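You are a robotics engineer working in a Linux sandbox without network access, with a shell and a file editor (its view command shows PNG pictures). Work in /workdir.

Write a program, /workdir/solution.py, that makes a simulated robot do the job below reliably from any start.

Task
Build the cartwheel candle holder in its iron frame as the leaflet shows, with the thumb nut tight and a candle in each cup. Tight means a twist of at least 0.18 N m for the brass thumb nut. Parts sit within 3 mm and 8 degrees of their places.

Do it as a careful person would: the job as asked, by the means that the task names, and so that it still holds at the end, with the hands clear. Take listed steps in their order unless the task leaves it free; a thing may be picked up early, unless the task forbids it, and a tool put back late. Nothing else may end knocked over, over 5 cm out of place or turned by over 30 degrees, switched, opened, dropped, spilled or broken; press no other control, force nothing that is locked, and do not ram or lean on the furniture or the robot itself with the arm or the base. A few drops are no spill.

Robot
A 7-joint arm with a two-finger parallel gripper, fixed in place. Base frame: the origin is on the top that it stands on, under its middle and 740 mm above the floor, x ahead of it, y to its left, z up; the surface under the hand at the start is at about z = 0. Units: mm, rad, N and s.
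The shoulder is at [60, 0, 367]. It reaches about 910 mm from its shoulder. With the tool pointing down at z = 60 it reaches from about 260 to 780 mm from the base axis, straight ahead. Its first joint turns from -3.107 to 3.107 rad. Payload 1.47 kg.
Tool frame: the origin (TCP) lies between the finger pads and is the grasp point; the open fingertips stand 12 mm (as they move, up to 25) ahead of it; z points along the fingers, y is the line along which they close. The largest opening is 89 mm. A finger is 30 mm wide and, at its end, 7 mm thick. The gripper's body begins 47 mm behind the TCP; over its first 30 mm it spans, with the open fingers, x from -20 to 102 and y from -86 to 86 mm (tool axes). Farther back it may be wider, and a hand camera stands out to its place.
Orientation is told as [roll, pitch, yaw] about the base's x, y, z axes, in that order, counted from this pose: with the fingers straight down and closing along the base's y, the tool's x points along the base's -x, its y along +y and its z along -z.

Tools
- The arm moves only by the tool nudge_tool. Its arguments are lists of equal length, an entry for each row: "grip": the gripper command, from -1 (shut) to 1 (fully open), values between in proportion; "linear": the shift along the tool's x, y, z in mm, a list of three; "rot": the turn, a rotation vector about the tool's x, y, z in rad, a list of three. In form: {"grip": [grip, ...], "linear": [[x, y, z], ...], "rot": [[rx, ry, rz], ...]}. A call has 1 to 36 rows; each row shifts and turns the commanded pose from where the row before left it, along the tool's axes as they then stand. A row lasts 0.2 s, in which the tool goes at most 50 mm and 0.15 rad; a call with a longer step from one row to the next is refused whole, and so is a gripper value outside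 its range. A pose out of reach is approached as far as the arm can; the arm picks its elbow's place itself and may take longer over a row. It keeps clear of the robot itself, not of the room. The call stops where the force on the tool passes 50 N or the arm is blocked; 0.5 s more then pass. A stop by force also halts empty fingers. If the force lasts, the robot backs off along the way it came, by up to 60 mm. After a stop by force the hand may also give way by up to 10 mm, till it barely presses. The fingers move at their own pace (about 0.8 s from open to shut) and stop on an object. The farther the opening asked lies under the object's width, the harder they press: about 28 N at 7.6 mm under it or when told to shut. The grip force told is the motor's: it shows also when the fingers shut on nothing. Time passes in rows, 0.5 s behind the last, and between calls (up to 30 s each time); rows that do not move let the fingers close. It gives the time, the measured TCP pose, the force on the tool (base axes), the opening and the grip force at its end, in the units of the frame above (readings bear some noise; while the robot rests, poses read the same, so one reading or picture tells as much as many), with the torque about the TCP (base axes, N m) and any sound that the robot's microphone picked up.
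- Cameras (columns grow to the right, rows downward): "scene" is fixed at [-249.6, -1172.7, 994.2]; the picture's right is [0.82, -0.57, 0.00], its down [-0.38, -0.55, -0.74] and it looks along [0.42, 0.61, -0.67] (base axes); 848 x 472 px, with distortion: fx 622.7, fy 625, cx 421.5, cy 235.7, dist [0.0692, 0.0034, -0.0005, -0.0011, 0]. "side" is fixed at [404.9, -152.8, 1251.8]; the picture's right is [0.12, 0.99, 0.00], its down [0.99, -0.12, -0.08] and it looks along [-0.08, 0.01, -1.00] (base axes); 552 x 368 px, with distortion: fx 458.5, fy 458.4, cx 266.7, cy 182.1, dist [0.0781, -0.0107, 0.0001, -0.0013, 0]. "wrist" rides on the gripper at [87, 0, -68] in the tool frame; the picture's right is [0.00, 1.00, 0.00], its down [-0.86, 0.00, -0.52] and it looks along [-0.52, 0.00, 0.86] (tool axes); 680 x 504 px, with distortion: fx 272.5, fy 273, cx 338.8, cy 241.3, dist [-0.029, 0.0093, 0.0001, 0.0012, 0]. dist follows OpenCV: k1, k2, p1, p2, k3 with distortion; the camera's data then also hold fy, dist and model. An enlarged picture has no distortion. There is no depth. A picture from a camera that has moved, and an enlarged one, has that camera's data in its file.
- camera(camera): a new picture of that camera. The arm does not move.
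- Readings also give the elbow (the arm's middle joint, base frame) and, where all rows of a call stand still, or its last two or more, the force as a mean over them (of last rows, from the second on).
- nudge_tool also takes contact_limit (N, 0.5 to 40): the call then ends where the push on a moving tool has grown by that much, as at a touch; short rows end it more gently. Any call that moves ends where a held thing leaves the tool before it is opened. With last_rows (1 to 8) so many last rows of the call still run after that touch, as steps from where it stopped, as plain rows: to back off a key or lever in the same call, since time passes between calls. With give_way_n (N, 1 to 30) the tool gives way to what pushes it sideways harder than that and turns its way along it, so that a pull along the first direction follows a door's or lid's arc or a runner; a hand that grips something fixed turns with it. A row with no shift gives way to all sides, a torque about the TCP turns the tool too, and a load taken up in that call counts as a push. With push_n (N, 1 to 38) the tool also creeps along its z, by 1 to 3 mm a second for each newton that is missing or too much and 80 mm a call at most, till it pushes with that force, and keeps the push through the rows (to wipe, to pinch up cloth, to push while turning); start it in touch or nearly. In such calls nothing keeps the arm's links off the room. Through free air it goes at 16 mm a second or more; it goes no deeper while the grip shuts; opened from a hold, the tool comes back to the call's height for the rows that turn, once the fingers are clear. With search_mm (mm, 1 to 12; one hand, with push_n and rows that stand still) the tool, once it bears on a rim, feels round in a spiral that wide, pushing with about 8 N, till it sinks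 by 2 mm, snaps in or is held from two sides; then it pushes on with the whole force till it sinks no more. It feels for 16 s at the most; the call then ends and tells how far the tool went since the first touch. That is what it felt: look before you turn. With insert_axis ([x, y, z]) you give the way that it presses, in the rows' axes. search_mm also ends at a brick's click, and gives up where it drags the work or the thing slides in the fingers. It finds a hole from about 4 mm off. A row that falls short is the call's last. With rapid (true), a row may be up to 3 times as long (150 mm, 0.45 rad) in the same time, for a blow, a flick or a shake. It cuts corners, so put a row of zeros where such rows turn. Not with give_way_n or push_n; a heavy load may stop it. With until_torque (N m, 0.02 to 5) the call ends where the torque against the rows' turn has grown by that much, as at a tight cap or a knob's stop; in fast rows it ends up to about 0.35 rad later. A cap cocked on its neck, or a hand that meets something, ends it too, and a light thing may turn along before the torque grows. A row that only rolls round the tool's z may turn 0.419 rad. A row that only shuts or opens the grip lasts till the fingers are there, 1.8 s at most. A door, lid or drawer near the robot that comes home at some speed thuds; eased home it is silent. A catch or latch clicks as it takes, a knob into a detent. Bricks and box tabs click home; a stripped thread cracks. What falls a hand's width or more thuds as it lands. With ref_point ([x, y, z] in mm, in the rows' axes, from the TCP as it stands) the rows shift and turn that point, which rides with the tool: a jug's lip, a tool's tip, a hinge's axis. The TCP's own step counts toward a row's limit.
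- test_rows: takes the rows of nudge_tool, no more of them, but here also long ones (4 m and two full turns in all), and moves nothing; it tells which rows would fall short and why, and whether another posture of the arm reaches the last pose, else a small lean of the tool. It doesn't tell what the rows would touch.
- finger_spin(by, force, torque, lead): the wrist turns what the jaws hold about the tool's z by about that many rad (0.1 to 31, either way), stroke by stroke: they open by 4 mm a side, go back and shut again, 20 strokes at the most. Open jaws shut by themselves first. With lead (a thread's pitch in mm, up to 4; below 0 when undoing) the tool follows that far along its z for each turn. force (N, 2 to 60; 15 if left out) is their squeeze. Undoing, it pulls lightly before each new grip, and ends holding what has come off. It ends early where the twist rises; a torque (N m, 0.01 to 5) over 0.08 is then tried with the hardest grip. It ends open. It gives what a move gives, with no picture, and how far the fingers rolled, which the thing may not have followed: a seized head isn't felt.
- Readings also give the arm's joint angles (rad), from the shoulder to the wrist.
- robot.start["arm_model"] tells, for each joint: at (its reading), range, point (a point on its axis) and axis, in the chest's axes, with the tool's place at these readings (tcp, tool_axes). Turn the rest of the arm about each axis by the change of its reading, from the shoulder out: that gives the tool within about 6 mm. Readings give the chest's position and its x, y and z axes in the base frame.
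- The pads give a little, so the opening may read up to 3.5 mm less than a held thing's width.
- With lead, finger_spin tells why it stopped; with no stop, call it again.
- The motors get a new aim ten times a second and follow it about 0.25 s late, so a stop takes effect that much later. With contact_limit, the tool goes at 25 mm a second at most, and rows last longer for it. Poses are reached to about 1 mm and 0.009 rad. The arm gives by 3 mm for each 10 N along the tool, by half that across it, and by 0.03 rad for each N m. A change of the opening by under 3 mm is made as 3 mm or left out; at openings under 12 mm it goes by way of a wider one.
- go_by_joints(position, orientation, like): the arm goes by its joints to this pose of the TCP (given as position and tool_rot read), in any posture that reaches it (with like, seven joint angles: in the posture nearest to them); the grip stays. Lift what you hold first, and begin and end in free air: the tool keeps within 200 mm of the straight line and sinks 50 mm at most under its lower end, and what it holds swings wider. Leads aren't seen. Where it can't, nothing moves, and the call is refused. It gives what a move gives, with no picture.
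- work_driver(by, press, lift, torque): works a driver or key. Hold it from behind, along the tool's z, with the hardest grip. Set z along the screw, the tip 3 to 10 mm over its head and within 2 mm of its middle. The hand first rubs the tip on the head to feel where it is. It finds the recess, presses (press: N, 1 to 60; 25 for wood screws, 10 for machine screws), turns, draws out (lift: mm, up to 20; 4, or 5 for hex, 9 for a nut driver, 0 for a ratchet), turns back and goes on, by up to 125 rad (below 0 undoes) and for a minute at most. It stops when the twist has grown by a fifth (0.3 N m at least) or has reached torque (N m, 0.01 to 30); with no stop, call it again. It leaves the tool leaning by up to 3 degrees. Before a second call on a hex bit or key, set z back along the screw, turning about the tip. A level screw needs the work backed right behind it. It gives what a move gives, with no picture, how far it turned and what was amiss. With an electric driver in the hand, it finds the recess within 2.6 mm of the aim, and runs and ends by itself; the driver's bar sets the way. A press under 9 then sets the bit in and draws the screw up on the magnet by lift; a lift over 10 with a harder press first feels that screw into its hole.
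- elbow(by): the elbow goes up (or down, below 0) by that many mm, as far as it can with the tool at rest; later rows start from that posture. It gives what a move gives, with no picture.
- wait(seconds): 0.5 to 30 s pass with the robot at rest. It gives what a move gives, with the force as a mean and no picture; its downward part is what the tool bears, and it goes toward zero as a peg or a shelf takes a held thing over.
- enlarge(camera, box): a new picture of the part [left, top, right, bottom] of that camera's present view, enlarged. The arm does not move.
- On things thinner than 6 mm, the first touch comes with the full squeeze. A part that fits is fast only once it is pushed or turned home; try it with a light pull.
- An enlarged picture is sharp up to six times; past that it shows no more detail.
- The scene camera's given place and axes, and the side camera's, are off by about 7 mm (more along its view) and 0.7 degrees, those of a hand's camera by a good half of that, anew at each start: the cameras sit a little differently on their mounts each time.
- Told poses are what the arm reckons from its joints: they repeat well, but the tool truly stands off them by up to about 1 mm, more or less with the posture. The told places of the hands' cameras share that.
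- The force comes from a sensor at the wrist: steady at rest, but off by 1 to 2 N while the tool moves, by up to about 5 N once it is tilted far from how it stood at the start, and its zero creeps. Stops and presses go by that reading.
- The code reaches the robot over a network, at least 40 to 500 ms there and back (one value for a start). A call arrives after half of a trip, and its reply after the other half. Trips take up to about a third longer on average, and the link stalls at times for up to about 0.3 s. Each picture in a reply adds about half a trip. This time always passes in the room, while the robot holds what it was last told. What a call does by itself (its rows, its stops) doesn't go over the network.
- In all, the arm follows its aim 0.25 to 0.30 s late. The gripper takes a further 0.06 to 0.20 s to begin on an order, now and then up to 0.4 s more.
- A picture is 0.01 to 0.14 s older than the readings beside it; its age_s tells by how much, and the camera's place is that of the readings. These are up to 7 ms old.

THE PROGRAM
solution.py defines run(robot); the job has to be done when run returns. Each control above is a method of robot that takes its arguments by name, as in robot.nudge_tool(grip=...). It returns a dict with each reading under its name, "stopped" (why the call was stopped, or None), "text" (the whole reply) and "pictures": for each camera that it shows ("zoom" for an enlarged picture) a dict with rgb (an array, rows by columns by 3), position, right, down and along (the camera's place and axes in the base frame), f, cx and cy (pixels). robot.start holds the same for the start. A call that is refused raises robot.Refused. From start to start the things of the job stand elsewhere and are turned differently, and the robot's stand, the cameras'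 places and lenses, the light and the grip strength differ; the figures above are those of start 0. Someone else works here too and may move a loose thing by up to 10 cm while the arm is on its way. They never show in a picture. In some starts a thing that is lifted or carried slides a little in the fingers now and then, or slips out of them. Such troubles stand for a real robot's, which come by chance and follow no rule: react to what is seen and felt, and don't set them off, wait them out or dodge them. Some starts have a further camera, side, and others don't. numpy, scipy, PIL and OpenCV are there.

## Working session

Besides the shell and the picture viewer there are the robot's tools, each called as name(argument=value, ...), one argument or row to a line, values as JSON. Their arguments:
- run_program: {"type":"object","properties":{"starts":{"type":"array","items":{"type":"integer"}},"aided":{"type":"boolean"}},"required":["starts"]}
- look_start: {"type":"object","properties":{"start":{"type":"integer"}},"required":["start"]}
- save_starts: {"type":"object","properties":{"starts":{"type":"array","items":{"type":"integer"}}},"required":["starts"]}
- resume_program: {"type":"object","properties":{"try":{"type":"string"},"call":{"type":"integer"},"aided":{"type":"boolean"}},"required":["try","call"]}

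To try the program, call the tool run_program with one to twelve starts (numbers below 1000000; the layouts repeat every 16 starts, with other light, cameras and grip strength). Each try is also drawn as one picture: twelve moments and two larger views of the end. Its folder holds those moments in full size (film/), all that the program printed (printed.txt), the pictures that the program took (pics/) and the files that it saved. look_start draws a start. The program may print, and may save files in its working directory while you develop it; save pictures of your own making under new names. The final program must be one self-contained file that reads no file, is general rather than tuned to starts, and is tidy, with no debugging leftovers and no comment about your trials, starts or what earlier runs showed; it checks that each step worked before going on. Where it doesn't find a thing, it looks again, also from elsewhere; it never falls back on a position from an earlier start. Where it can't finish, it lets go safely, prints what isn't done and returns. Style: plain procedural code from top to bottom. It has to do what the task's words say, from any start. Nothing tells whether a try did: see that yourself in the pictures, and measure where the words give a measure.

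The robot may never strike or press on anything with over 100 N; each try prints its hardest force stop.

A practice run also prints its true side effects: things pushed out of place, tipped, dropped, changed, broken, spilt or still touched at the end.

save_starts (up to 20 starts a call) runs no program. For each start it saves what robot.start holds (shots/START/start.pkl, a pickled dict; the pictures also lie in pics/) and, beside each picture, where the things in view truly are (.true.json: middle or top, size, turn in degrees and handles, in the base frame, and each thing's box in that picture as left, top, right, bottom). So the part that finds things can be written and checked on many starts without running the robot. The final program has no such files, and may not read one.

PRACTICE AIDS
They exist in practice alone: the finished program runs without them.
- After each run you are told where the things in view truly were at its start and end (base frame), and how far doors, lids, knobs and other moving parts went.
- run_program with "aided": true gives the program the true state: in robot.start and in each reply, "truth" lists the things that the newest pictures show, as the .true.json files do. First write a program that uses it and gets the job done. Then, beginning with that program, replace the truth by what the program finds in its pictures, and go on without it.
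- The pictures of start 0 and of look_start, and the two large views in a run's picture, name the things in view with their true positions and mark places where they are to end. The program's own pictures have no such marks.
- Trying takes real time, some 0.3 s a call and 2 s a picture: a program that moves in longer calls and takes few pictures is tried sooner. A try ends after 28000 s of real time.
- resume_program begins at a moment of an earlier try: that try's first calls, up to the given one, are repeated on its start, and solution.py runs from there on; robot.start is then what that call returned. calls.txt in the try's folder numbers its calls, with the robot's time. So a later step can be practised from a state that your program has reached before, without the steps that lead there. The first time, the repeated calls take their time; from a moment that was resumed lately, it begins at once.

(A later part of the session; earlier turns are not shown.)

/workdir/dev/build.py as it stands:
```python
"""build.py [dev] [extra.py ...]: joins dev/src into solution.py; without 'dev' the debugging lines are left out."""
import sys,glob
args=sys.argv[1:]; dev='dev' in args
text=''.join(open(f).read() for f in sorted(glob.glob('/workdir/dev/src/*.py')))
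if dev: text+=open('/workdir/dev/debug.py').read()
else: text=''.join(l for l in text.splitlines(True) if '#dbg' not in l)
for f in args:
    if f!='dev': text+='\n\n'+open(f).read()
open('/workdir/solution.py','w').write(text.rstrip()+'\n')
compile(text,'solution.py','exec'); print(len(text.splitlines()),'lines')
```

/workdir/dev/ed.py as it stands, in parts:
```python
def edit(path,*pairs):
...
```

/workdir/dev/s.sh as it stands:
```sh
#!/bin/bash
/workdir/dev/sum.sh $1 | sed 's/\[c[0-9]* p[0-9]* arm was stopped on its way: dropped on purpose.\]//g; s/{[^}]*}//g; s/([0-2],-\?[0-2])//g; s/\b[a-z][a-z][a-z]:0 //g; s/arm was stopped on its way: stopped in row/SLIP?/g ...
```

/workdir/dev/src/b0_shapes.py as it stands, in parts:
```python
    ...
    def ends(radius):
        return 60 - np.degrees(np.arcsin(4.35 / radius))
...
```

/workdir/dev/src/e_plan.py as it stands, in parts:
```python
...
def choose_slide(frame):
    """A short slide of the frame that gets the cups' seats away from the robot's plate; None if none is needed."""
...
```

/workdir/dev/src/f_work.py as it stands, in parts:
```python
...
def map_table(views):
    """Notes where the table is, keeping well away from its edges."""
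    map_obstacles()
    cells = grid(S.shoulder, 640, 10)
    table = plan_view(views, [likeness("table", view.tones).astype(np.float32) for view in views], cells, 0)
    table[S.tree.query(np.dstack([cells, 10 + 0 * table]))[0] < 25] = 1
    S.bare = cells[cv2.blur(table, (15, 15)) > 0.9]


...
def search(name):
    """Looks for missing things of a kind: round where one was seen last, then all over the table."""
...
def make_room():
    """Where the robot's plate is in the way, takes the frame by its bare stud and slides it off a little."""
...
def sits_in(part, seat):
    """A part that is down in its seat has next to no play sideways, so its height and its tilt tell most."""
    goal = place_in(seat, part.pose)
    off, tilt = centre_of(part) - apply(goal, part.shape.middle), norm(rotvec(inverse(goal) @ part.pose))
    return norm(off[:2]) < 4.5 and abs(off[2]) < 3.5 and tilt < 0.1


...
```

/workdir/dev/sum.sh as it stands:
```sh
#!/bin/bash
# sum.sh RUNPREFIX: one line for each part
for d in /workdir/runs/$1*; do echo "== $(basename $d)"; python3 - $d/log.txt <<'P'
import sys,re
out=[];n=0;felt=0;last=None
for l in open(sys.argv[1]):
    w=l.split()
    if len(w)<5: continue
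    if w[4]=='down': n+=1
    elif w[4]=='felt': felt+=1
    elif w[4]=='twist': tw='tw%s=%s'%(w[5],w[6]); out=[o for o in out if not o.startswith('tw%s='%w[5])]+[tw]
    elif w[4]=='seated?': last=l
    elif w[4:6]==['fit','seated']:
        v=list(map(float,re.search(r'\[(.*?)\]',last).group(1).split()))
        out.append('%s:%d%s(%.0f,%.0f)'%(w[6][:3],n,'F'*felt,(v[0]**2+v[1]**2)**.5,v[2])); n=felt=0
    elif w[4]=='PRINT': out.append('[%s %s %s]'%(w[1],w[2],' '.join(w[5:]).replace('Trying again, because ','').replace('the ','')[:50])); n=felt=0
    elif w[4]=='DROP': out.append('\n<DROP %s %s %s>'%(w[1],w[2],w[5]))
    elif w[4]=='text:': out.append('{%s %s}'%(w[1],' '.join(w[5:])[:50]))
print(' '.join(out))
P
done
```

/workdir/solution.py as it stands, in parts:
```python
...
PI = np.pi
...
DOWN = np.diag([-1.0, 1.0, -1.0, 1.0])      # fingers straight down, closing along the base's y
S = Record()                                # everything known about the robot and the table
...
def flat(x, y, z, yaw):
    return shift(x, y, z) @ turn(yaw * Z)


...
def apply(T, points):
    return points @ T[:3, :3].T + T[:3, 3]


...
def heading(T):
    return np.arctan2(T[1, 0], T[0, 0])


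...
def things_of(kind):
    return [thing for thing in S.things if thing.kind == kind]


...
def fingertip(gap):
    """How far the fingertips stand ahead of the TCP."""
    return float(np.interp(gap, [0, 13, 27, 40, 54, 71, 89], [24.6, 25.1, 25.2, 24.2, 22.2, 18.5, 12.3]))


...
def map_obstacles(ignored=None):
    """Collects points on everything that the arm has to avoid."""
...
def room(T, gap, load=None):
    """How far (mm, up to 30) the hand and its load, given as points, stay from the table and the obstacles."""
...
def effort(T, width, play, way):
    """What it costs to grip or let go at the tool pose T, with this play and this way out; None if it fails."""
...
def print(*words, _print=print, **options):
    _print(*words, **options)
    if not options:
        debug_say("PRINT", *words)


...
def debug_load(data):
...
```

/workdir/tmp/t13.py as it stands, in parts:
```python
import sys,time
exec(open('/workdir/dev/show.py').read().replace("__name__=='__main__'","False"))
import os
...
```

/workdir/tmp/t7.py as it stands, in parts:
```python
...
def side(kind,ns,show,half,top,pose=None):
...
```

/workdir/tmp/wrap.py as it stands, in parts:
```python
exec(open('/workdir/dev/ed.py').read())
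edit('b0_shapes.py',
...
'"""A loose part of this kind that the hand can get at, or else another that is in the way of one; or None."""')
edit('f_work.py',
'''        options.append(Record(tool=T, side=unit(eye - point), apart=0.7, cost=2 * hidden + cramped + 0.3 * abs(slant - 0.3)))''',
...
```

```bash
cd /workdir && export OMP_NUM_THREADS=1 OPENBLAS_NUM_THREADS=1 && ls runs/046_start72/*.pkl | head -5; cat dev/resume.py; grep -n "def debug_state" -A14 dev/debug.py; grep -n "def debug_load" -A14 dev/debug.py
```

```text
runs/046_start72/f013_far_rim.pkl
runs/046_start72/f014_near_rim.pkl
runs/046_start72/f015_hover_rim.pkl
runs/046_start72/f017_seated_rim.pkl
runs/046_start72/f018_far_rim.pkl
"""resume.py RUN CALL [body.py]: a solution.py that goes on from the saved state."""
import sys,glob,base64,subprocess
f=sorted(glob.glob('/workdir/runs/*%s/s%04d_*.pkl'%(sys.argv[1],int(sys.argv[2]))))[0]
body=open(sys.argv[3]).read() if len(sys.argv)>3 else 'def body():\n    build()\n    print("Not seated:", [seat.kind for seat in S.seats if seat.part is None])\n'
open('/workdir/tmp/x_resume.py','w').write(body+"\n\ndef run(robot):\n    import base64\n    debug_load(base64.b64decode(%r))\n    S.robot = robot\n    body()\n"%base64.b64encode(open(f,'rb').read()))
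subprocess.run(['python3','/workdir/dev/build.py','dev','/workdir/tmp/x_resume.py']); print(f)
74:def debug_state(label):
75-    shapes = {id(k.shape): n for n, k in S.kinds.items()}
76-    shapes.update({id(t.shape): t.kind for t in S.things if t.kind in ("stand", "leaflet")})
77-    with open("s%04d_%s.pkl" % (D.calls - 1, label), "wb") as file:
78-        pickler = pickle.Pickler(file)
79-        pickler.persistent_id = lambda o: shapes.get(id(o))
80-        pickler.dump(({k: v for k, v in vars(S).items() if k not in ("robot", "tree", "cloud", "tall", "mast", "kinds")}, D.n, D.calls))
81-
82-
83-def debug_load(data):
84-    import io
85-    read_kit()
86-    shapes = {n: k.shape for n, k in S.kinds.items()}
87-    shapes.update(stand=stand_shape(), leaflet=leaflet_shape())
88-    reader = pickle.Unpickler(io.BytesIO(data))
83:def debug_load(data):
84-    import io
85-    read_kit()
86-    shapes = {n: k.shape for n, k in S.kinds.items()}
87-    shapes.update(stand=stand_shape(), leaflet=leaflet_shape())
88-    reader = pickle.Unpickler(io.BytesIO(data))
89-    reader.persistent_load = shapes.get
90-    state, D.n, D.calls = reader.load()
91-    vars(S).update(dict(frame_astray=False, width=28, troubled=False), **state)
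92-    for t in S.things:
93-        vars(t).setdefault("tumbled", False); vars(t).setdefault("evidence", 0)
94-
95-
96-def debug_offset(goal):
97-    f = things_of("frame")[0].pose[:3, 3]; g = (goal @ S.held)[:3, 3]
```

```bash
cd /workdir && export OMP_NUM_THREADS=1 OPENBLAS_NUM_THREADS=1 && ls runs/046_start72/s0*.pkl | head -3; cat > tmp/t_slide.py <<'EOF'
import sys,glob,os
os.chdir('/workdir/tmp')
exec(open('/workdir/solution.py').read())
for run_ in ('046_start72','039_start56'):
    debug_load(open(sorted(glob.glob('/workdir/runs/%s/s0*_rim.pkl'%run_))[0],'rb').read())
    frame=things_of('frame')[0]; print(run_, frame.pose[:3,3], heading(frame.pose))
    for ign in (None,frame):
        map_obstacles(ign)
        print([ (round(room(T,8),2), round(room(T,30),1), effort(T,8,22,45*Z)) for T in [flat(*frame.pose[:2, 3], 45 + fingertip(8), yaw) @ DOWN for yaw in np.arange(0, 2 * PI, PI / 6)]])
EOF
python3 tmp/t_slide.py
```

```text
runs/046_start72/s0027_rim.pkl
runs/046_start72/s0046_rim.pkl
runs/046_start72/s0066_rim.pkl
046_start72 [289.51 148.41   0.  ] 0.7858285750927015
[(np.float64(0.0), np.float64(10.6), None), (np.float64(0.03), np.float64(10.6), None), (np.float64(0.29), np.float64(11.1), None), (np.float64(0.0), np.float64(10.6), None), (np.float64(0.03), np.float64(10.6), None), (np.float64(0.03), np.float64(11.0), None), (np.float64(0.0), np.float64(10.6), None), (np.float64(0.03), np.float64(10.6), None), (np.float64(0.29), np.float64(11.1), None), (np.float64(0.0), np.float64(10.6), None), (np.float64(0.03), np.float64(10.6), None), (np.float64(0.03), np.float64(11.0), None)]
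[(np.float64(30.0), np.float64(30.0), np.float64(0.7360022477073446)), (np.float64(30.0), np.float64(30.0), np.float64(1.7138556054225125)), (np.float64(30.0), np.float64(30.0), np.float64(0.9013426070651769)), (np.float64(30.0), np.float64(30.0), np.float64(0.2817099001448736)), (np.float64(30.0), np.float64(30.0), np.float64(0.22947891675748122)), (np.float64(30.0), np.float64(30.0), np.float64(0.17735995447323533)), (np.float64(30.0), np.float64(30.0), np.float64(0.12528843023912756)), (np.float64(30.0), np.float64(30.0), np.float64(0.07318722609366674)), (np.float64(30.0), np.float64(30.0), np.float64(0.11549920036299)), (np.float64(30.0), np.float64(30.0), np.float64(0.1679227819419512)), (np.float64(30.0), np.float64(30.0), np.float64(0.22020585870606424)), (np.float64(30.0), np.float64(30.0), np.float64(0.27236054537613813))]
039_start56 [289.82 148.31   0.  ] 0.784289412882768
[(np.float64(0.0), np.float64(10.6), None), (np.float64(0.03), np.float64(10.6), None), (np.float64(0.28), np.float64(11.1), None), (np.float64(0.0), np.float64(10.6), None), (np.float64(0.03), np.float64(10.6), None), (np.float64(0.03), np.float64(11.0), None), (np.float64(0.0), np.float64(10.6), None), (np.float64(0.03), np.float64(10.6), None), (np.float64(0.28), np.float64(11.1), None), (np.float64(0.0), np.float64(10.6), None), (np.float64(0.03), np.float64(10.6), None), (np.float64(0.03), np.float64(11.0), None)]
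[(np.float64(30.0), np.float64(30.0), np.float64(0.7372983760490557)), (np.float64(30.0), np.float64(30.0), np.float64(1.7198739890078714)), (np.float64(30.0), np.float64(30.0), np.float64(0.8971206648641755)), (np.float64(30.0), np.float64(30.0), np.float64(0.28033952811036716)), (np.float64(30.0), np.float64(30.0), np.float64(0.22775125075707225)), (np.float64(30.0), np.float64(30.0), np.float64(0.17524464333728831)), (np.float64(30.0), np.float64(30.0), np.float64(0.12286945325138982)), (np.float64(30.0), np.float64(30.0), np.float64(0.07062345998857349)), (np.float64(30.0), np.float64(30.0), np.float64(0.11332507444811245)), (np.float64(30.0), np.float64(30.0), np.float64(0.16593048687323564)), (np.float64(30.0), np.float64(30.0), np.float64(0.21852651553213792)), (np.float64(30.0), np.float64(30.0), np.float64(0.2710510345010292))]
```

```bash
cd /workdir && python3 - <<'EOF'
exec(open('/workdir/dev/ed.py').read())
edit('f_work.py','''    map_obstacles()
    options = [Record(cost=0, tool=flat(*frame.pose''','''    map_obstacles(frame)
    options = [Record(cost=0, tool=flat(*frame.pose''')
EOF
cat > tmp/only_slide.py <<'EOF'
def body():
    print("before", things_of("frame")[0].pose[:2, 3])
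    make_room()
    print("after", things_of("frame")[0].pose[:2, 3], choose_slide(things_of("frame")[0]) is None)
EOF
python3 dev/resume.py 046_start72 27 tmp/only_slide.py
```

```text
2068 lines
/workdir/runs/046_start72/s0027_rim.pkl
```

resume_program(
  try="046_start72",
  call=27,
)

```text
start 72: the program ran to its end; ended at 106 s after 13 calls; force stops 0; side effects: none; picture: runs/047_start72/film.png
truly, at the start (base frame, mm): iron wheel frame middle [290.0, 148.0, 32.0], turned 45.0 degrees; curved rim piece middle [133.0, 282.0, 13.0], turned 136.0 degrees; brass candle cup middle [388.0, -26.0, 18.0], turned -12.0 degrees; beeswax candle middle [511.0, 80.0, 56.0], turned -43.0 degrees; curved rim piece middle [84.0, 340.0, 13.0], turned 135.0 degrees; brass candle cup middle [521.0, -26.0, 28.0], turned -43.0 degrees; beeswax candle middle [569.0, 25.0, 56.0], turned -43.0 degrees; curved rim piece middle [21.0, 416.0, 13.0], turned 132.0 degrees; brass candle cup middle [289.0, -116.0, 18.0], turned -41.0 degrees; beeswax candle middle [628.0, -30.0, 56.0], turned -43.0 degrees; slotted wheel hub middle [-5.0, 667.0, 13.0], turned 123.0 degrees; wheel spoke middle [550.0, -299.0, 8.0], turned -169.0 degrees; wheel spoke middle [402.0, -140.0, 8.0], turned 80.0 degrees; wheel spoke middle [621.0, -204.0, 8.0], turned -100.0 degrees; wheel spoke middle [645.0, 172.0, 8.0], turned -15.0 degrees; wheel spoke middle [378.0, -280.0, 8.0], turned -176.0 degrees
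truly, at the end (base frame, mm): iron wheel frame middle [310.0, 149.0, 32.0], turned 45.0 degrees; curved rim piece middle [133.0, 282.0, 13.0], turned 136.0 degrees; brass candle cup middle [388.0, -26.0, 18.0], turned -12.0 degrees; beeswax candle middle [511.0, 80.0, 56.0], turned -43.0 degrees; curved rim piece middle [84.0, 340.0, 13.0], turned 135.0 degrees; brass candle cup middle [521.0, -26.0, 28.0], turned -43.0 degrees; beeswax candle middle [569.0, 25.0, 56.0], turned -43.0 degrees; curved rim piece middle [21.0, 416.0, 13.0], turned 132.0 degrees; brass candle cup middle [289.0, -116.0, 18.0], turned -41.0 degrees; beeswax candle middle [628.0, -30.0, 56.0], turned -43.0 degrees; slotted wheel hub middle [-5.0, 667.0, 13.0], turned 123.0 degrees; wheel spoke middle [550.0, -299.0, 8.0], turned -169.0 degrees; wheel spoke middle [402.0, -140.0, 8.0], turned 80.0 degrees; wheel spoke middle [621.0, -204.0, 8.0], turned -100.0 degrees; wheel spoke middle [645.0, 172.0, 8.0], turned -15.0 degrees; wheel spoke middle [378.0, -280.0, 8.0], turned -176.0 degrees
before [289.51 148.41]
after [309.45 149.09] True
```

```bash
cd /workdir && python3 dev/build.py dev
```

```text
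2055 lines
```

run_program(
  starts=[70,71,74,77],
)

```text
start 70: the program ran to its end; ended at 1317 s after 538 calls; force stops 0; side effects: none; picture: runs/048_start70/film.png
truly, at the start (base frame, mm): iron wheel frame middle [293.0, 166.0, 32.0], turned 44.0 degrees; curved rim piece middle [132.0, 292.0, 13.0], turned 135.0 degrees; brass candle cup middle [776.0, -21.0, 18.0], turned 139.0 degrees; beeswax candle middle [541.0, 67.0, 56.0], turned -45.0 degrees; curved rim piece middle [84.0, 340.0, 13.0], turned 135.0 degrees; brass candle cup middle [608.0, 120.0, 18.0], turned 90.0 degrees; beeswax candle middle [598.0, 11.0, 56.0], turned -45.0 degrees; curved rim piece middle [36.0, 388.0, 13.0], turned 135.0 degrees; brass candle cup middle [675.0, -252.0, 18.0], turned -74.0 degrees; beeswax candle middle [654.0, -46.0, 56.0], turned -45.0 degrees; slotted wheel hub middle [-221.0, 424.0, 13.0], turned -174.0 degrees; wheel spoke middle [325.0, -214.0, 8.0], turned -90.0 degrees; wheel spoke middle [375.0, -54.0, 8.0], turned -145.0 degrees; wheel spoke middle [426.0, -141.0, 8.0], turned 52.0 degrees; wheel spoke middle [524.0, -101.0, 8.0], turned 134.0 degrees; wheel spoke middle [389.0, -340.0, 8.0], turned 168.0 degrees
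truly, at the end (base frame, mm): iron wheel frame middle [308.0, 167.0, 32.0], turned 44.0 degrees; curved rim piece middle [212.0, 193.0, 26.0], turned 165.0 degrees; brass candle cup middle [340.0, 44.0, 45.0], turned 150.0 degrees; beeswax candle middle [187.0, 200.0, 94.0], turned -120.0 degrees; curved rim piece middle [333.0, 70.0, 26.0], turned -76.0 degrees; brass candle cup middle [187.0, 200.0, 45.0], turned 29.0 degrees; beeswax candle middle [399.0, 255.0, 94.0], turned -1.0 degrees; curved rim piece middle [380.0, 236.0, 26.0], turned 44.0 degrees; brass candle cup middle [399.0, 255.0, 45.0], turned -15.0 degrees; beeswax candle middle [340.0, 45.0, 94.0], turned -32.0 degrees; slotted wheel hub middle [309.0, 166.0, 26.0], turned 44.0 degrees; wheel spoke middle [290.0, 99.0, 32.0], turned 75.0 degrees; wheel spoke middle [240.0, 149.0, 32.0], turned -165.0 degrees; wheel spoke middle [259.0, 217.0, 32.0], turned 135.0 degrees; wheel spoke middle [377.0, 184.0, 32.0], turned -165.0 degrees; wheel spoke middle [328.0, 235.0, 32.0], turned -105.0 degrees
Trying again, because the arm was stopped on its way: stopped in row 8: the held thing left the tool; the commanded pose is now the measured one.
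Trying again, because the fingers did not close well on the spoke.
The nut took a twist of 0.28 N m.
The candle holder is built, with the nut tight and a candle in each cup.

start 71: the program ran to its end; ended at 1039 s after 458 calls; force stops 0; side effects: none; picture: runs/048_start71/film.png
truly, at the start (base frame, mm): iron wheel frame middle [329.0, -210.0, 32.0], turned 4.0 degrees; curved rim piece middle [300.0, 14.0, 13.0], turned 90.0 degrees; brass candle cup middle [316.0, -455.0, 17.0], turned 82.0 degrees; beeswax candle middle [430.0, -435.0, 56.0], turned -90.0 degrees; curved rim piece middle [325.0, 106.0, 13.0], turned 97.0 degrees; brass candle cup middle [504.0, -438.0, 18.0], turned 5.0 degrees; beeswax candle middle [430.0, -515.0, 56.0], turned -90.0 degrees; curved rim piece middle [537.0, 307.0, 13.0], turned -13.0 degrees; brass candle cup middle [457.0, -664.0, 18.0], turned 149.0 degrees; beeswax candle middle [430.0, -595.0, 56.0], turned -90.0 degrees; slotted wheel hub middle [216.0, 413.0, 13.0], turned -6.0 degrees; wheel spoke middle [129.0, -541.0, 8.0], turned 78.0 degrees; wheel spoke middle [81.0, -241.0, 8.0], turned 136.0 degrees; wheel spoke middle [235.0, -447.0, 8.0], turned 122.0 degrees; wheel spoke middle [221.0, -566.0, 8.0], turned 4.0 degrees; wheel spoke middle [166.0, -740.0, 8.0], turned 51.0 degrees
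truly, at the end (base frame, mm): iron wheel frame middle [328.0, -210.0, 32.0], turned 4.0 degrees; curved rim piece middle [273.0, -127.0, 26.0], turned 124.0 degrees; brass candle cup middle [259.0, -106.0, 45.0], turned 52.0 degrees; beeswax candle middle [259.0, -106.0, 94.0], turned -102.0 degrees; curved rim piece middle [428.0, -203.0, 26.0], turned 4.0 degrees; brass candle cup middle [455.0, -202.0, 45.0], turned 21.0 degrees; beeswax candle middle [455.0, -202.0, 94.0], turned -55.0 degrees; curved rim piece middle [286.0, -299.0, 26.0], turned -116.0 degrees; brass candle cup middle [274.0, -323.0, 45.0], turned 137.0 degrees; beeswax candle middle [275.0, -324.0, 94.0], turned -87.0 degrees; slotted wheel hub middle [329.0, -210.0, 26.0], turned -55.0 degrees; wheel spoke middle [324.0, -140.0, 32.0], turned 93.0 degrees; wheel spoke middle [271.0, -250.0, 32.0], turned -146.0 degrees; wheel spoke middle [334.0, -280.0, 32.0], turned 94.0 degrees; wheel spoke middle [266.0, -179.0, 32.0], turned -26.0 degrees; wheel spoke middle [392.0, -241.0, 32.0], turned 154.0 degrees
The nut took a twist of 0.24 N m.
The candle holder is built, with the nut tight and a candle in each cup.

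start 74: the program ran to its end; ended at 1140 s after 497 calls; force stops 0; side effects: none; picture: runs/048_start74/film.png
truly, at the start (base frame, mm): iron wheel frame middle [283.0, 126.0, 32.0], turned 39.0 degrees; curved rim piece middle [132.0, 292.0, 13.0], turned 135.0 degrees; brass candle cup middle [738.0, 123.0, 18.0], turned 100.0 degrees; beeswax candle middle [541.0, 67.0, 56.0], turned -45.0 degrees; curved rim piece middle [84.0, 340.0, 13.0], turned 135.0 degrees; brass candle cup middle [794.0, -2.0, 18.0], turned 41.0 degrees; beeswax candle middle [598.0, 11.0, 56.0], turned -45.0 degrees; curved rim piece middle [36.0, 388.0, 13.0], turned 135.0 degrees; brass candle cup middle [605.0, -95.0, 28.0], turned -45.0 degrees; beeswax candle middle [654.0, -46.0, 56.0], turned -45.0 degrees; slotted wheel hub middle [-200.0, 408.0, 13.0], turned 92.0 degrees; wheel spoke middle [449.0, -110.0, 8.0], turned 35.0 degrees; wheel spoke middle [648.0, -231.0, 8.0], turned -89.0 degrees; wheel spoke middle [402.0, -40.0, 8.0], turned -127.0 degrees; wheel spoke middle [284.0, -181.0, 8.0], turned -40.0 degrees; wheel spoke middle [525.0, -155.0, 8.0], turned 169.0 degrees
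truly, at the end (base frame, mm): iron wheel frame middle [307.0, 125.0, 32.0], turned 44.0 degrees; curved rim piece middle [212.0, 153.0, 26.0], turned 164.0 degrees; brass candle cup middle [338.0, 2.0, 45.0], turned 84.0 degrees; beeswax candle middle [186.0, 161.0, 94.0], turned 134.0 degrees; curved rim piece middle [331.0, 28.0, 26.0], turned -76.0 degrees; brass candle cup middle [400.0, 212.0, 45.0], turned 72.0 degrees; beeswax candle middle [400.0, 212.0, 94.0], turned -16.0 degrees; curved rim piece middle [380.0, 193.0, 26.0], turned 43.0 degrees; brass candle cup middle [186.0, 161.0, 45.0], turned -31.0 degrees; beeswax candle middle [338.0, 2.0, 94.0], turned -47.0 degrees; slotted wheel hub middle [307.0, 125.0, 26.0], turned -16.0 degrees; wheel spoke middle [259.0, 175.0, 32.0], turned -46.0 degrees; wheel spoke middle [375.0, 141.0, 32.0], turned 13.0 degrees; wheel spoke middle [288.0, 57.0, 32.0], turned -106.0 degrees; wheel spoke middle [239.0, 108.0, 32.0], turned 14.0 degrees; wheel spoke middle [356.0, 74.0, 32.0], turned 133.0 degrees
The nut took a twist of 0.30 N m.
The candle holder is built, with the nut tight and a candle in each cup.

start 77: the program ran to its end; ended at 1105 s after 524 calls; force stops 0; side effects: none; picture: runs/048_start77/film.png
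truly, at the start (base frame, mm): iron wheel frame middle [280.0, 153.0, 32.0], turned 47.0 degrees; curved rim piece middle [132.0, 292.0, 13.0], turned 135.0 degrees; brass candle cup middle [710.0, 42.0, 18.0], turned -133.0 degrees; beeswax candle middle [541.0, 67.0, 56.0], turned -45.0 degrees; curved rim piece middle [84.0, 340.0, 13.0], turned 135.0 degrees; brass candle cup middle [454.0, 46.0, 17.0], turned -84.0 degrees; beeswax candle middle [598.0, 11.0, 56.0], turned -45.0 degrees; curved rim piece middle [37.0, 400.0, 13.0], turned 134.0 degrees; brass candle cup middle [731.0, -104.0, 18.0], turned 12.0 degrees; beeswax candle middle [654.0, -46.0, 56.0], turned -45.0 degrees; slotted wheel hub middle [27.0, 555.0, 13.0], turned -78.0 degrees; wheel spoke middle [373.0, -77.0, 8.0], turned 15.0 degrees; wheel spoke middle [508.0, 185.0, 8.0], turned 139.0 degrees; wheel spoke middle [335.0, -318.0, 8.0], turned -172.0 degrees; wheel spoke middle [285.0, -144.0, 8.0], turned 146.0 degrees; wheel spoke middle [465.0, -158.0, 8.0], turned 156.0 degrees
truly, at the end (base frame, mm): iron wheel frame middle [311.0, 150.0, 32.0], turned 47.0 degrees; curved rim piece middle [214.0, 173.0, 26.0], turned 167.0 degrees; brass candle cup middle [398.0, 244.0, 45.0], turned -102.0 degrees; beeswax candle middle [189.0, 179.0, 94.0], turned -13.0 degrees; curved rim piece middle [341.0, 55.0, 26.0], turned -73.0 degrees; brass candle cup middle [189.0, 179.0, 45.0], turned 30.0 degrees; beeswax candle middle [398.0, 244.0, 94.0], turned -13.0 degrees; curved rim piece middle [379.0, 224.0, 26.0], turned 47.0 degrees; brass candle cup middle [349.0, 30.0, 45.0], turned 24.0 degrees; beeswax candle middle [350.0, 30.0, 94.0], turned -44.0 degrees; slotted wheel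 hub middle [311.0, 151.0, 26.0], turned -133.0 degrees; wheel spoke middle [296.0, 82.0, 32.0], turned 77.0 degrees; wheel spoke middle [327.0, 219.0, 32.0], turned -103.0 degrees; wheel spoke middle [260.0, 199.0, 32.0], turned -43.0 degrees; wheel spoke middle [244.0, 130.0, 32.0], turned -163.0 degrees; wheel spoke middle [363.0, 102.0, 32.0], turned 137.0 degrees
The nut took a twist of 0.30 N m.
Trying again, because the arm was stopped on its way: stopped in row 1: the held thing left the tool; the commanded pose is now the measured one.
The candle holder is built, with the nut tight and a candle in each cup.
```

```bash
cd /workdir; for s in 70 71 74 77; do dev/s.sh 048_start$s 700; grep "slid" runs/048_start$s/log.txt; done; ls runs/048_start70 | grep -v "pkl$" | head -20; ls runs/048_start70/film runs/048_start70/pics | tail -30 | tr '\n' ' '
```

```text
== 048_start70
rim:1 rim:1 rim:1 [c110 p31 SLIP? 8: held] hub:1 spo:1 spo:2 [c193 p56 fingers did not close well on spoke.] spo:1 spo:5F spo:3 spo:1 was:2 tw0.11=[-0.22 tw0.28=[-0.22 nut:1  cup:1 cup:5F cup:1 can:1 can:1 can:1 
  73.9 c28 p12 cpu51 slide [15.  0.] 0.01
 120.7 c34 p12 cpu51 slid [15.9  0.1  0.2] 7.3 [  0.1   0.2 -12.3]
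== 048_start71
rim:1 rim:1 rim:1 hub:1 spo:3 spo:1 spo:1 spo:1 spo:1 spo:3 was:1 tw0.09=[ tw0.11=[ tw0.14=[-0.08 tw0.19=[-0.18 tw0.24=[-0.18 nut:1  cup:1 cup:1 cup:1 can:1 can:1 can:1 
== 048_start74
rim:5 rim:2 rim:1 hub:1 spo:5 spo:3 spo:5F spo:1 spo:1 spo:4 was:1 tw0.21=[-0.16 tw0.3=[-0.36 nut:1  cup:2 cup:1 cup:1 can:1 can:1 can:1 
  72.1 c28 p12 cpu47 slide [25.  0.] 0.16
 118.3 c34 p12 cpu47 slid [26.5 -1.   0.8] 7.2 [  1.1  -0.6 -11.9]
== 048_start77
rim:2 rim:1 rim:1 hub:2 spo:2 spo:5 spo:2 spo:3 spo:4 spo:5F was:1 tw0.12=[-0.17 tw0.3=[-0.17 nut:1  [c381 p84 SLIP? 1: held] cup:1 cup:4 cup:2 can:1 can:1 can:1 can:0(2,3) 
  65.0 c28 p12 cpu52 slide [30.  0.] 0.1
 110.3 c34 p12 cpu52 slid [30.2 -0.2 -0.2] 7.2 [  0.    0.1 -12. ]
calls.txt
film
film.png
log.txt
pics
printed.txt
solution.py
542_zoom.json 542_zoom.png 545_zoom.json 545_zoom.png 551_zoom.json 551_zoom.png 552_zoom.json 552_zoom.png 556_zoom.json 556_zoom.png 560_zoom.json 560_zoom.png 562_zoom.json 562_zoom.png 564_zoom.json 564_zoom.png 572_zoom.json 572_zoom.png 573_zoom.json 573_zoom.png 577_zoom.json 577_zoom.png 581_zoom.json 581_zoom.png 583_zoom.json 583_zoom.png 585_zoom.json 585_zoom.png 587_zoom.json 587_zoom.png 
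```

```bash
cd /workdir && grep -v " try " runs/048_start77/log.txt | grep -n "c37[0-9] \|c38[0-9] \|c39[0-9] \|c40[0-9] " | cut -c1-190 | head -30; echo ...; tail -22 runs/048_start77/log.txt | cut -c1-170; echo; grep -v " try " runs/048_start70/log.txt | grep "c18[5-9] \|c19[0-9] \|c20[0-9] " | cut -c1-190 | head -30
```

```text
323: 752.4 c372 p82 cpu143 frame 0.73 [-1.18 -0.63  0.58] [ 0.86  3.88 -6.17]
324: 752.4 c372 p82 cpu143 seated? 0.86 0.89 [-0.02  0.18  0.65] 0.02
325: 752.4 c372 p82 cpu143    fit seated nut [310.68 150.56  63.65] yaw -1.95 score 0.87 p 82
326: 752.4 c372 p82 cpu143 PRINT The nut took a twist of 0.30 N m.
327: 752.4 c372 p82 cpu148 grip cup [ 731.27 -104.46   17.86] cost 0.31 play 18 [-0.   -0.   -0.11]
328: 763.9 c374 p83 cpu148    fit far0 cup [ 731.27 -104.46   17.86] yaw 0.0 score 0.68 p 83
329: 763.9 c374 p83 cpu149 gone cup [710.71  43.    16.11] 0.26
330: 763.9 c374 p83 cpu151    find cup [709.12  43.05  17.59] 0.69 tilt 0.0
331: 763.9 c374 p83 cpu151    fit far cup [ 729.35 -103.2    16.91] yaw 0.0 score 0.8 p 83
332: 763.9 c374 p83 cpu152 grip cup [ 729.35 -103.2    16.91] cost 0.31 play 18 [-0.   -0.   -0.11]
333: 769.4 c376 p84 cpu155 rival 0.8 0.78 [0. 0. 1.] is 0.8 0.79 [0. 0. 1.]
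334: 769.4 c376 p84 cpu156    fit near cup [ 729.76 -103.5    17.63] yaw 0.0 score 0.83 p 84
335: 776.9 c379 p84 cpu156 gap 28.8 off [-0.26 -0.   -0.05] share 0.92
336: 780.6 c381 p84 cpu157    stopped: stopped in row 1: the held thing left the tool; the commanded pose is now the measured one
337: 780.6 c381 p84 cpu157    travel 20 to [346.75  29.38  89.41] off [ 383.25 -132.98  -27.11] 0.28 q [0.1  0.06 0.   2.89 0.02 0.2  0.07] is [-0.17  1.08  0.03  1.15 -0.03  0.91  0.12]
338: 780.6 c381 p84 cpu157 PRINT Trying again, because the arm was stopped on its way: stopped in row 1: the held thing left the tool; the commanded pose is now the measured one.
339: 810.0 c393 p89 cpu175 examined cup [ 730.78 -101.87   18.54] axis [0. 0. 1.] 0.75 0.53
340: 810.0 c393 p89 cpu175    fit examined cup [ 730.78 -101.87   18.54] yaw 0.29 score 0.75 p 89
341: 810.0 c393 p89 cpu178 grip cup [ 730.78 -101.87   18.54] cost 0.3 play 18 [-0.   -0.   -0.08]
342: 834.8 c395 p90 cpu178    fit far0 cup [ 730.78 -101.87   18.54] yaw 0.29 score 0.75 p 90
343: 834.8 c395 p90 cpu178    fit far cup [ 730.57 -101.8    17.32] yaw 0.29 score 0.79 p 90
344: 834.8 c395 p90 cpu180 grip cup [ 730.57 -101.8    17.32] cost 0.31 play 18 [-0.   -0.   -0.08]
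345: 838.2 c397 p91 cpu182 rival 0.81 0.83 [0. 0. 1.] is 0.81 0.83 [0. 0. 1.]
346: 838.2 c397 p91 cpu182    fit near cup [ 730.03 -101.98   17.14] yaw 0.29 score 0.84 p 91
347: 844.8 c400 p91 cpu182 gap 28.8 off [-0.03 -0.32  0.44] share 0.94
348: 857.7 c405 p93 cpu186 held 0.65 [-0.14  0.1   0.42] [14.1   0.59 -1.  ] gap 28.8
349: 857.7 c405 p93 cpu187 frame 0.66 [0.31 0.16 1.21] [-0.78 -0.31  3.17]
350: 857.7 c405 p93 cpu187 support [ 0.12 -0.16 -0.01] [-1.44 -3.31 -1.25]
351: 857.7 c405 p93 cpu187    fit hover cup [347.43  29.76  63.72] yaw 0.55 score 0.84 p 93
352: 861.2 c406 p93 cpu187 astray 2.06 left [ 0.5  -0.19 -0.28] [ 3.18 -2.47  0.05]
...
1078.7 c511 p123 cpu253 held 0.77 [ 2.22  0.18 -2.34] [ 6.87 -7.54 -0.13] gap 21.6
1078.7 c511 p123 cpu254 frame 0.75 [0.22 0.5  1.08] [-1.41  1.46 -9.68]
1078.7 c511 p123 cpu254 support [-0.01 -0.11 -0.9 ] [-1.22 -1.46  0.  ]
1078.7 c511 p123 cpu254    fit hover candle [189.65 179.21 124.95] yaw 1.35 score 0.86 p 123
1081.3 c512 p123 cpu254 astray 3.77 left [ 0.48  0.09 -0.64] [-5.34 -2.06 -0.09]
1084.8 c513 p123 cpu254    stopped: stopped in row 15: the force on the tool changed by as much as was asked; the commanded po
1084.8 c513 p123 cpu254 down (0, 0) [0.38 0.39 2.36] [ 0.  -0.5  0.5]
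1086.1 c514 p123 cpu254    stopped: stopped in row 4: the force on the tool changed by as much as was asked; the commanded pos
1086.1 c514 p123 cpu254 pressed candle seat [-1.   -0.73  2.46] tool [ 1.13 -0.51] facing -0.5 f 0.1
1086.1 c515 p124 cpu255 held 0.65 [-0.21  0.15  0.37] [ 0.29 -5.23  0.02] gap 21.6
1086.1 c515 p124 cpu255 rest [0.89 0.02 2.08] [-8.99  1.7  -0.15]
1089.9 c519 p125 cpu255 frame 0.68 [ 0.15 -0.03  0.71] [-4.3   0.44 -0.43]
1089.9 c519 p125 cpu255 seated? 0.86 0.91 [1.29 0.7  0.77] 0.05
1089.9 c519 p125 cpu255    fit seated candle [189.2  179.44  97.07] yaw 1.35 score 0.86 p 125
1105.0 c525 p128 cpu257 frame 0.65 [ 0.03 -0.51  0.8 ] [-0.85 -0.35  4.94]
1105.0 c525 p128 cpu257 seated? 0.6 0.87 [1.17 1.34 1.3 ] 0.02
1105.0 c525 p128 cpu257    fit seated candle [349.37  30.9   97.6 ] yaw 0.8 score 0.85 p 128
1105.0 c525 p128 cpu258 seated? 0.66 0.57 [1.4  1.31 3.14] 0.01
1105.0 c525 p128 cpu258    fit seated candle [189.16 178.78  99.44] yaw 1.36 score 0.86 p 128
1105.0 c525 p128 cpu258 seated? 0.74 0.86 [0.67 0.01 2.25] 0.0
1105.0 c525 p128 cpu258    fit seated candle [398.28 243.16  98.55] yaw 1.34 score 0.87 p 128
1105.0 c525 p128 cpu258 PRINT The candle holder is built, with the nut tight and a candle in each cup.

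 519.6 c186 p54 cpu133 frame 0.84 [ 0.28 -0.46 -0.35] [ 1.35  0.78 -2.28]
 519.6 c186 p54 cpu133 seated? 0.74 0.93 [-0.11  0.27  0.28] 0.02
 519.6 c186 p54 cpu133    fit seated spoke [329.14 233.52  32.28] yaw -1.84 score 0.89 p 54
 519.6 c186 p54 cpu135 grip spoke [ 488.67 -190.6     7.5 ] cost 0.52 play 18 [ 0.   -0.    0.85]
 527.7 c188 p55 cpu135    fit far0 spoke [ 488.67 -190.6     7.5 ] yaw 0.43 score 0.87 p 55
 527.7 c188 p55 cpu136    fit far spoke [ 488.06 -191.92    7.5 ] yaw 0.43 score 0.85 p 55
 527.7 c188 p55 cpu136 grip spoke [ 488.06 -191.92    7.5 ] cost 0.52 play 18 [ 0.   -0.    0.85]
 530.5 c190 p56 cpu136    fit near spoke [ 487.64 -191.94    7.5 ] yaw 0.43 score 0.89 p 56
 536.3 c193 p56 cpu136 gap 3.9 off [-0.14  0.14 -0.91] share 0.8
 536.3 c193 p56 cpu136 PRINT Trying again, because the fingers did not close well on the spoke.
 560.9 c204 p61 cpu145 examined spoke [ 436.19 -248.13    7.5 ] axis [0. 0. 1.] 0.85 0.75
 560.9 c204 p61 cpu145    fit examined spoke [ 436.19 -248.13    7.5 ] yaw -2.7 score 0.85 p 61
 560.9 c204 p61 cpu147 grip spoke [ 436.19 -248.13    7.5 ] cost 0.54 play 18 [ 0.   -0.    1.02]
 575.2 c206 p62 cpu147    fit far0 spoke [ 436.19 -248.13    7.5 ] yaw -2.7 score 0.85 p 62
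 575.2 c206 p62 cpu147    fit far spoke [ 435.13 -249.29    7.5 ] yaw -2.7 score 0.87 p 62
 575.2 c206 p62 cpu147 grip spoke [ 435.13 -249.29    7.5 ] cost 0.54 play 18 [ 0.   -0.    1.03]
 577.8 c208 p63 cpu147    fit near spoke [ 434.79 -249.95    7.5 ] yaw -2.7 score 0.9 p 63
```

```bash
cd /workdir && cat > dev/ends.py <<'EOF'
"""ends.py RUN...: the end views of the tries, side by side."""
import sys,glob
from PIL import Image
runs=sys.argv[1:]; ims=[]
for r in runs:
    p=sorted(glob.glob('/workdir/runs/%s/pics/*_zoom.png'%r),key=lambda f:int(f.split('/')[-1].split('_')[0]))[-1]
    ims.append(Image.open(p).convert('RGB').resize((440,326)))
cols=min(4,len(ims)) if len(ims)!=4 else 2; rows=-(-len(ims)//cols)
m=Image.new('RGB',(440*cols,326*rows))
for i,im in enumerate(ims): m.paste(im,(440*(i%cols),326*(i//cols)))
m.save('/workdir/tmp/ends.png')
EOF
python3 dev/ends.py 048_start70 048_start71 048_start74 048_start77
```

```text
(no output)
```

View /workdir/tmp/ends.png

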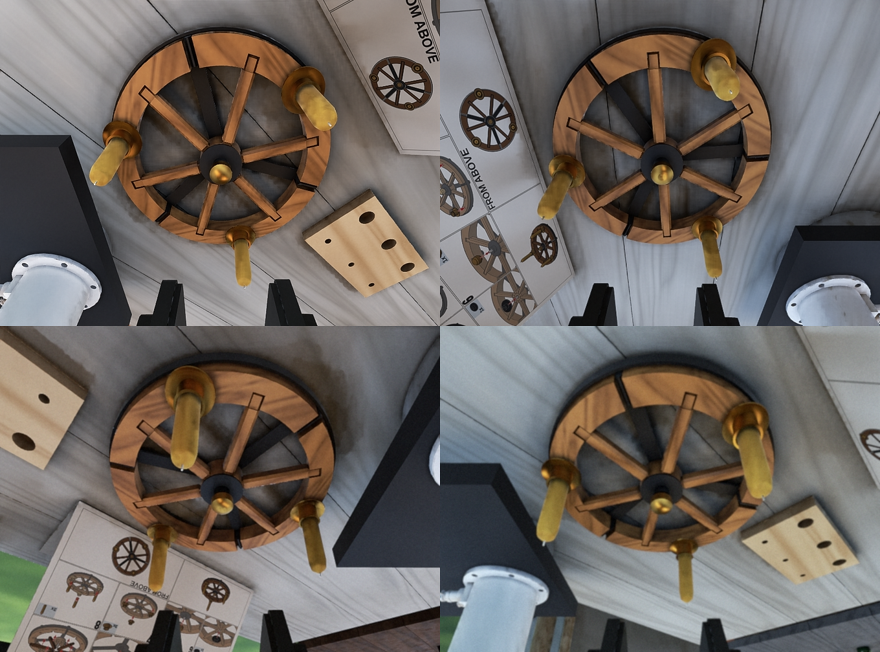

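```bash
cd /workdir && python3 - <<'EOF'
import re,glob,numpy as np,collections
d=collections.defaultdict(list)
for f in sorted(glob.glob('runs/0[34][0-9]_*/log.txt')):
    if int(f[5:8])<37: continue
    L=open(f).read().splitlines()
    for a,b in zip(L,L[1:]):
        m=re.search(r'seated\? (\S+) (\S+) \[(.*?)\] (\S+)',a)
        if m:
            k=re.search(r'fit seated (\w+)',b)
            if k: d[k[1]].append([float(m[1]),float(m[2]),*map(float,m[3].split()),float(m[4])])
for k,v in d.items():
    v=np.array(v); lat=np.hypot(v[:,2],v[:,3])
    print(k,len(v),'share low',np.sort(v[:,0])[:4],'lat top',np.sort(lat)[-4:].round(1),'z low',np.sort(v[:,4])[:3],'z top',np.sort(v[:,4])[-5:],'tilt',np.sort(v[:,5])[-4:])
EOF
```

```text
rim 71 share low [0.75 0.77 0.8  0.81] lat top [1.2 1.2 1.3 1.4] z low [0.03 0.06 0.07] z top [1.75 1.81 1.85 1.85 1.91] tilt [0.02 0.02 0.02 0.02]
hub 23 share low [0.68 0.71 0.75 0.75] lat top [0.8 0.8 0.9 1.1] z low [-0.14  0.23  0.33] z top [1.06 1.08 1.1  1.23 1.36] tilt [0.01 0.01 0.01 0.03]
spoke 215 share low [0.55 0.6  0.61 0.61] lat top [2.2 2.3 2.4 2.5] z low [-1.21 -0.94 -0.83] z top [1.7  1.71 1.71 1.72 2.02] tilt [0.05 0.05 0.05 0.07]
washer 22 share low [0.73 0.75 0.76 0.77] lat top [0.9 0.9 0.9 1. ] z low [-0.44  0.07  0.12] z top [0.48 0.49 0.56 0.82 0.88] tilt [0.01 0.01 0.01 0.01]
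nut 22 share low [0.76 0.81 0.81 0.82] lat top [0.4 0.4 0.4 0.5] z low [-0.03  0.17  0.32] z top [0.95 0.99 1.08 1.12 1.23] tilt [0.02 0.02 0.02 0.02]
cup 71 share low [0.6  0.63 0.71 0.74] lat top [1.7 1.8 1.9 3.3] z low [-1.98 -1.94 -1.57] z top [0.39 0.4  0.4  0.41 0.79] tilt [0.01 0.01 0.01 0.01]
candle 152 share low [0.6  0.61 0.62 0.63] lat top [2.4 2.5 2.9 3. ] z low [-1.42 -1.25 -1.2 ] z top [2.48 2.48 2.62 2.81 3.14] tilt [0.05 0.05 0.06 0.06]
```

```bash
cd /workdir && python3 - <<'EOF'
exec(open('/workdir/dev/ed.py').read())
edit('f_work.py','''    """A part that is down in its seat has next to no play sideways, so its height and its tilt tell most."""''',
'''    """A seated part has next to no play sideways, so its height and tilt tell most. A candle's foot is hidden."""''',
'''abs(off[2]) < 3.5 and tilt < 0.1''','''abs(off[2]) < (5 if part.kind == "candle" else 3.5) and tilt < 0.1''')
EOF
ls -lt dev/*.py tmp/*.py | head -50 | awk '{print $5,$6,$7,$8,$9}' | tr '\n' ';'; echo; ls shots | tr '\n' ' '; cat tmp/drops2.py
```

```text
529 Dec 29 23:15 dev/ends.py;172403 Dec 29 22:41 tmp/x_resume.py;182 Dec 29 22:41 tmp/only_slide.py;549 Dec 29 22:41 tmp/t_slide.py;11126 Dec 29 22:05 tmp/wrap.py;85674 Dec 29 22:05 tmp/before_wrap.py;1055 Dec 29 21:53 tmp/drops2.py;763 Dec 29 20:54 tmp/t32.py;1078 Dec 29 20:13 tmp/t31.py;1637 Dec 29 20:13 tmp/t30.py;924 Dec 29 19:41 tmp/slide_exp.py;8216 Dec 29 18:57 tmp/e1.py;716 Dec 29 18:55 tmp/t23.py;389 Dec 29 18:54 tmp/t22.py;960 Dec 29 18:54 tmp/t21.py;1562 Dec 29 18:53 tmp/t20.py;472 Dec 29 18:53 tmp/mine3.py;607 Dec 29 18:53 tmp/mine2.py;657 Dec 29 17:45 tmp/t19.py;3728 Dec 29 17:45 dev/lib.py;765 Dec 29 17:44 tmp/t18.py;778 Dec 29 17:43 tmp/t17.py;99 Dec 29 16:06 tmp/upto3.py;317 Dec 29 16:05 tmp/t16.py;224 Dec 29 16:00 tmp/upto2.py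;962 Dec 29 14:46 tmp/t12.py;767 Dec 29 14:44 tmp/mine.py;1300 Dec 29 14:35 tmp/t15.py;1094 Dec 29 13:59 dev/names.py;1168 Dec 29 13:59 tmp/drops.py;4314 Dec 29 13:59 dev/debug.py;8689 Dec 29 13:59 tmp/e8.py;605 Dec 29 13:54 tmp/t14.py;791 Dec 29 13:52 tmp/t13.py;1519 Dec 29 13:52 tmp/e7.py;3641 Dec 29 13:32 tmp/e6.py;1071 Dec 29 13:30 tmp/e5.py;1594 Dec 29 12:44 tmp/e4.py;2006 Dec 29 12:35 tmp/e3.py;300 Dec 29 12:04 tmp/upto.py;22175 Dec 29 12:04 tmp/e2.py;345 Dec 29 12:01 tmp/t11.py;1081 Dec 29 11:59 tmp/t10.py;2346 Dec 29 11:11 tmp/t9.py;989 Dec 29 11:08 tmp/b1.py;1018 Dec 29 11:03 tmp/b2.py;1739 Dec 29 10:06 tmp/t8.py;665 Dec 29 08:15 dev/resume.py;301 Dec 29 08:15 dev/nodebug.py;852 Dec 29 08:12 tmp/t7.py;
0 1 10 11 12 13 14 15 16 18 2 23 28 3 4 5 6 7 8 9 def body():
    global follow
    _follow = follow
    rng = np.random.default_rng([SALT, int(abs(things_of("frame")[0].pose[0, 3]))])
    kind = empty_seats()[0]

    def follow(poses, **options):
        import sys
        if S.load is not None and len(poses) > 8 and sys._getframe(1).f_code.co_name == "travel" and sys._getframe(2).f_code.co_name == "put_in" and not S.failures:
            k = int(min(len(poses) - 2, rng.integers(8, 24)))
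            some = poses[:k + 1]
            rows = rows_for(some)
            rows["grip"][-4:] = [(S.width + 5) / 44.4 - 1] * 4
            note(S.robot.nudge_tool(**rows))
            S.aim = S.tool
            set_opening(S.opening)
            debug_say("DROP", S.load.kind, "row", k, "of", len(poses), "at", (some[-2] @ S.held)[:3, 3], "gap", S.gap)
            return "dropped on purpose"
        return _follow(poses, **options)
    S.seats = [seat for seat in S.seats if seat.part or list(PARTS).index(seat.kind) <= list(PARTS).index(kind)]
    build()
    print("Not seated:", empty_seats())
SALT = 2
```

```bash
cd /workdir && export OMP_NUM_THREADS=1 OPENBLAS_NUM_THREADS=1 && python3 dev/build.py dev && cat > tmp/layouts.py <<'EOF'
import sys,glob,os,re
os.chdir('/workdir/tmp')
exec(open('/workdir/solution.py').read())
LAY={}
for d in sorted(glob.glob('/workdir/runs/0[34]*_start*')):
    f=sorted(glob.glob(d+'/s00[0-4]*_rim.pkl'))
    if f and int(d.split('/')[-1][:3])>=34: LAY[int(d.split('start')[1])%16]=f[0]
if __name__=='__main__':
    img=np.full((4*300,4*320,3),255,np.uint8)
    col=dict(stand=(120,120,120),frame=(0,0,0),leaflet=(255,150,150),block=(0,200,200),rim=(0,100,200),hub=(0,0,255),spoke=(0,150,0),washer=(150,0,150),nut=(255,0,0),cup=(0,150,255),candle=(0,0,0))
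    for n in sorted(LAY):
        debug_load(open(LAY[n],'rb').read())
        o=np.array([n%4*320+160,n//4*300+200])
        px=lambda p:(o+np.c_[-p[:,1],-p[:,0]]/5.4).astype(int)
        for p in px(S.bare): img[p[1],p[0]]=(225,225,225)
        for t in S.things:
            for p in px(apply(t.pose,t.shape.cloud)[:,:2]): img[p[1],p[0]]=col[t.kind]
        cv2.putText(img,str(n),tuple(int(v) for v in o+[-150,-170]),0,0.6,(0,0,0),2)
    cv2.imwrite('/workdir/tmp/layouts.png',img); print(sorted(LAY))
EOF
python3 tmp/layouts.py
```

```text
2055 lines
[0, 1, 2, 3, 4, 5, 6, 7, 8, 9, 10, 11, 12, 13, 14, 15]
```

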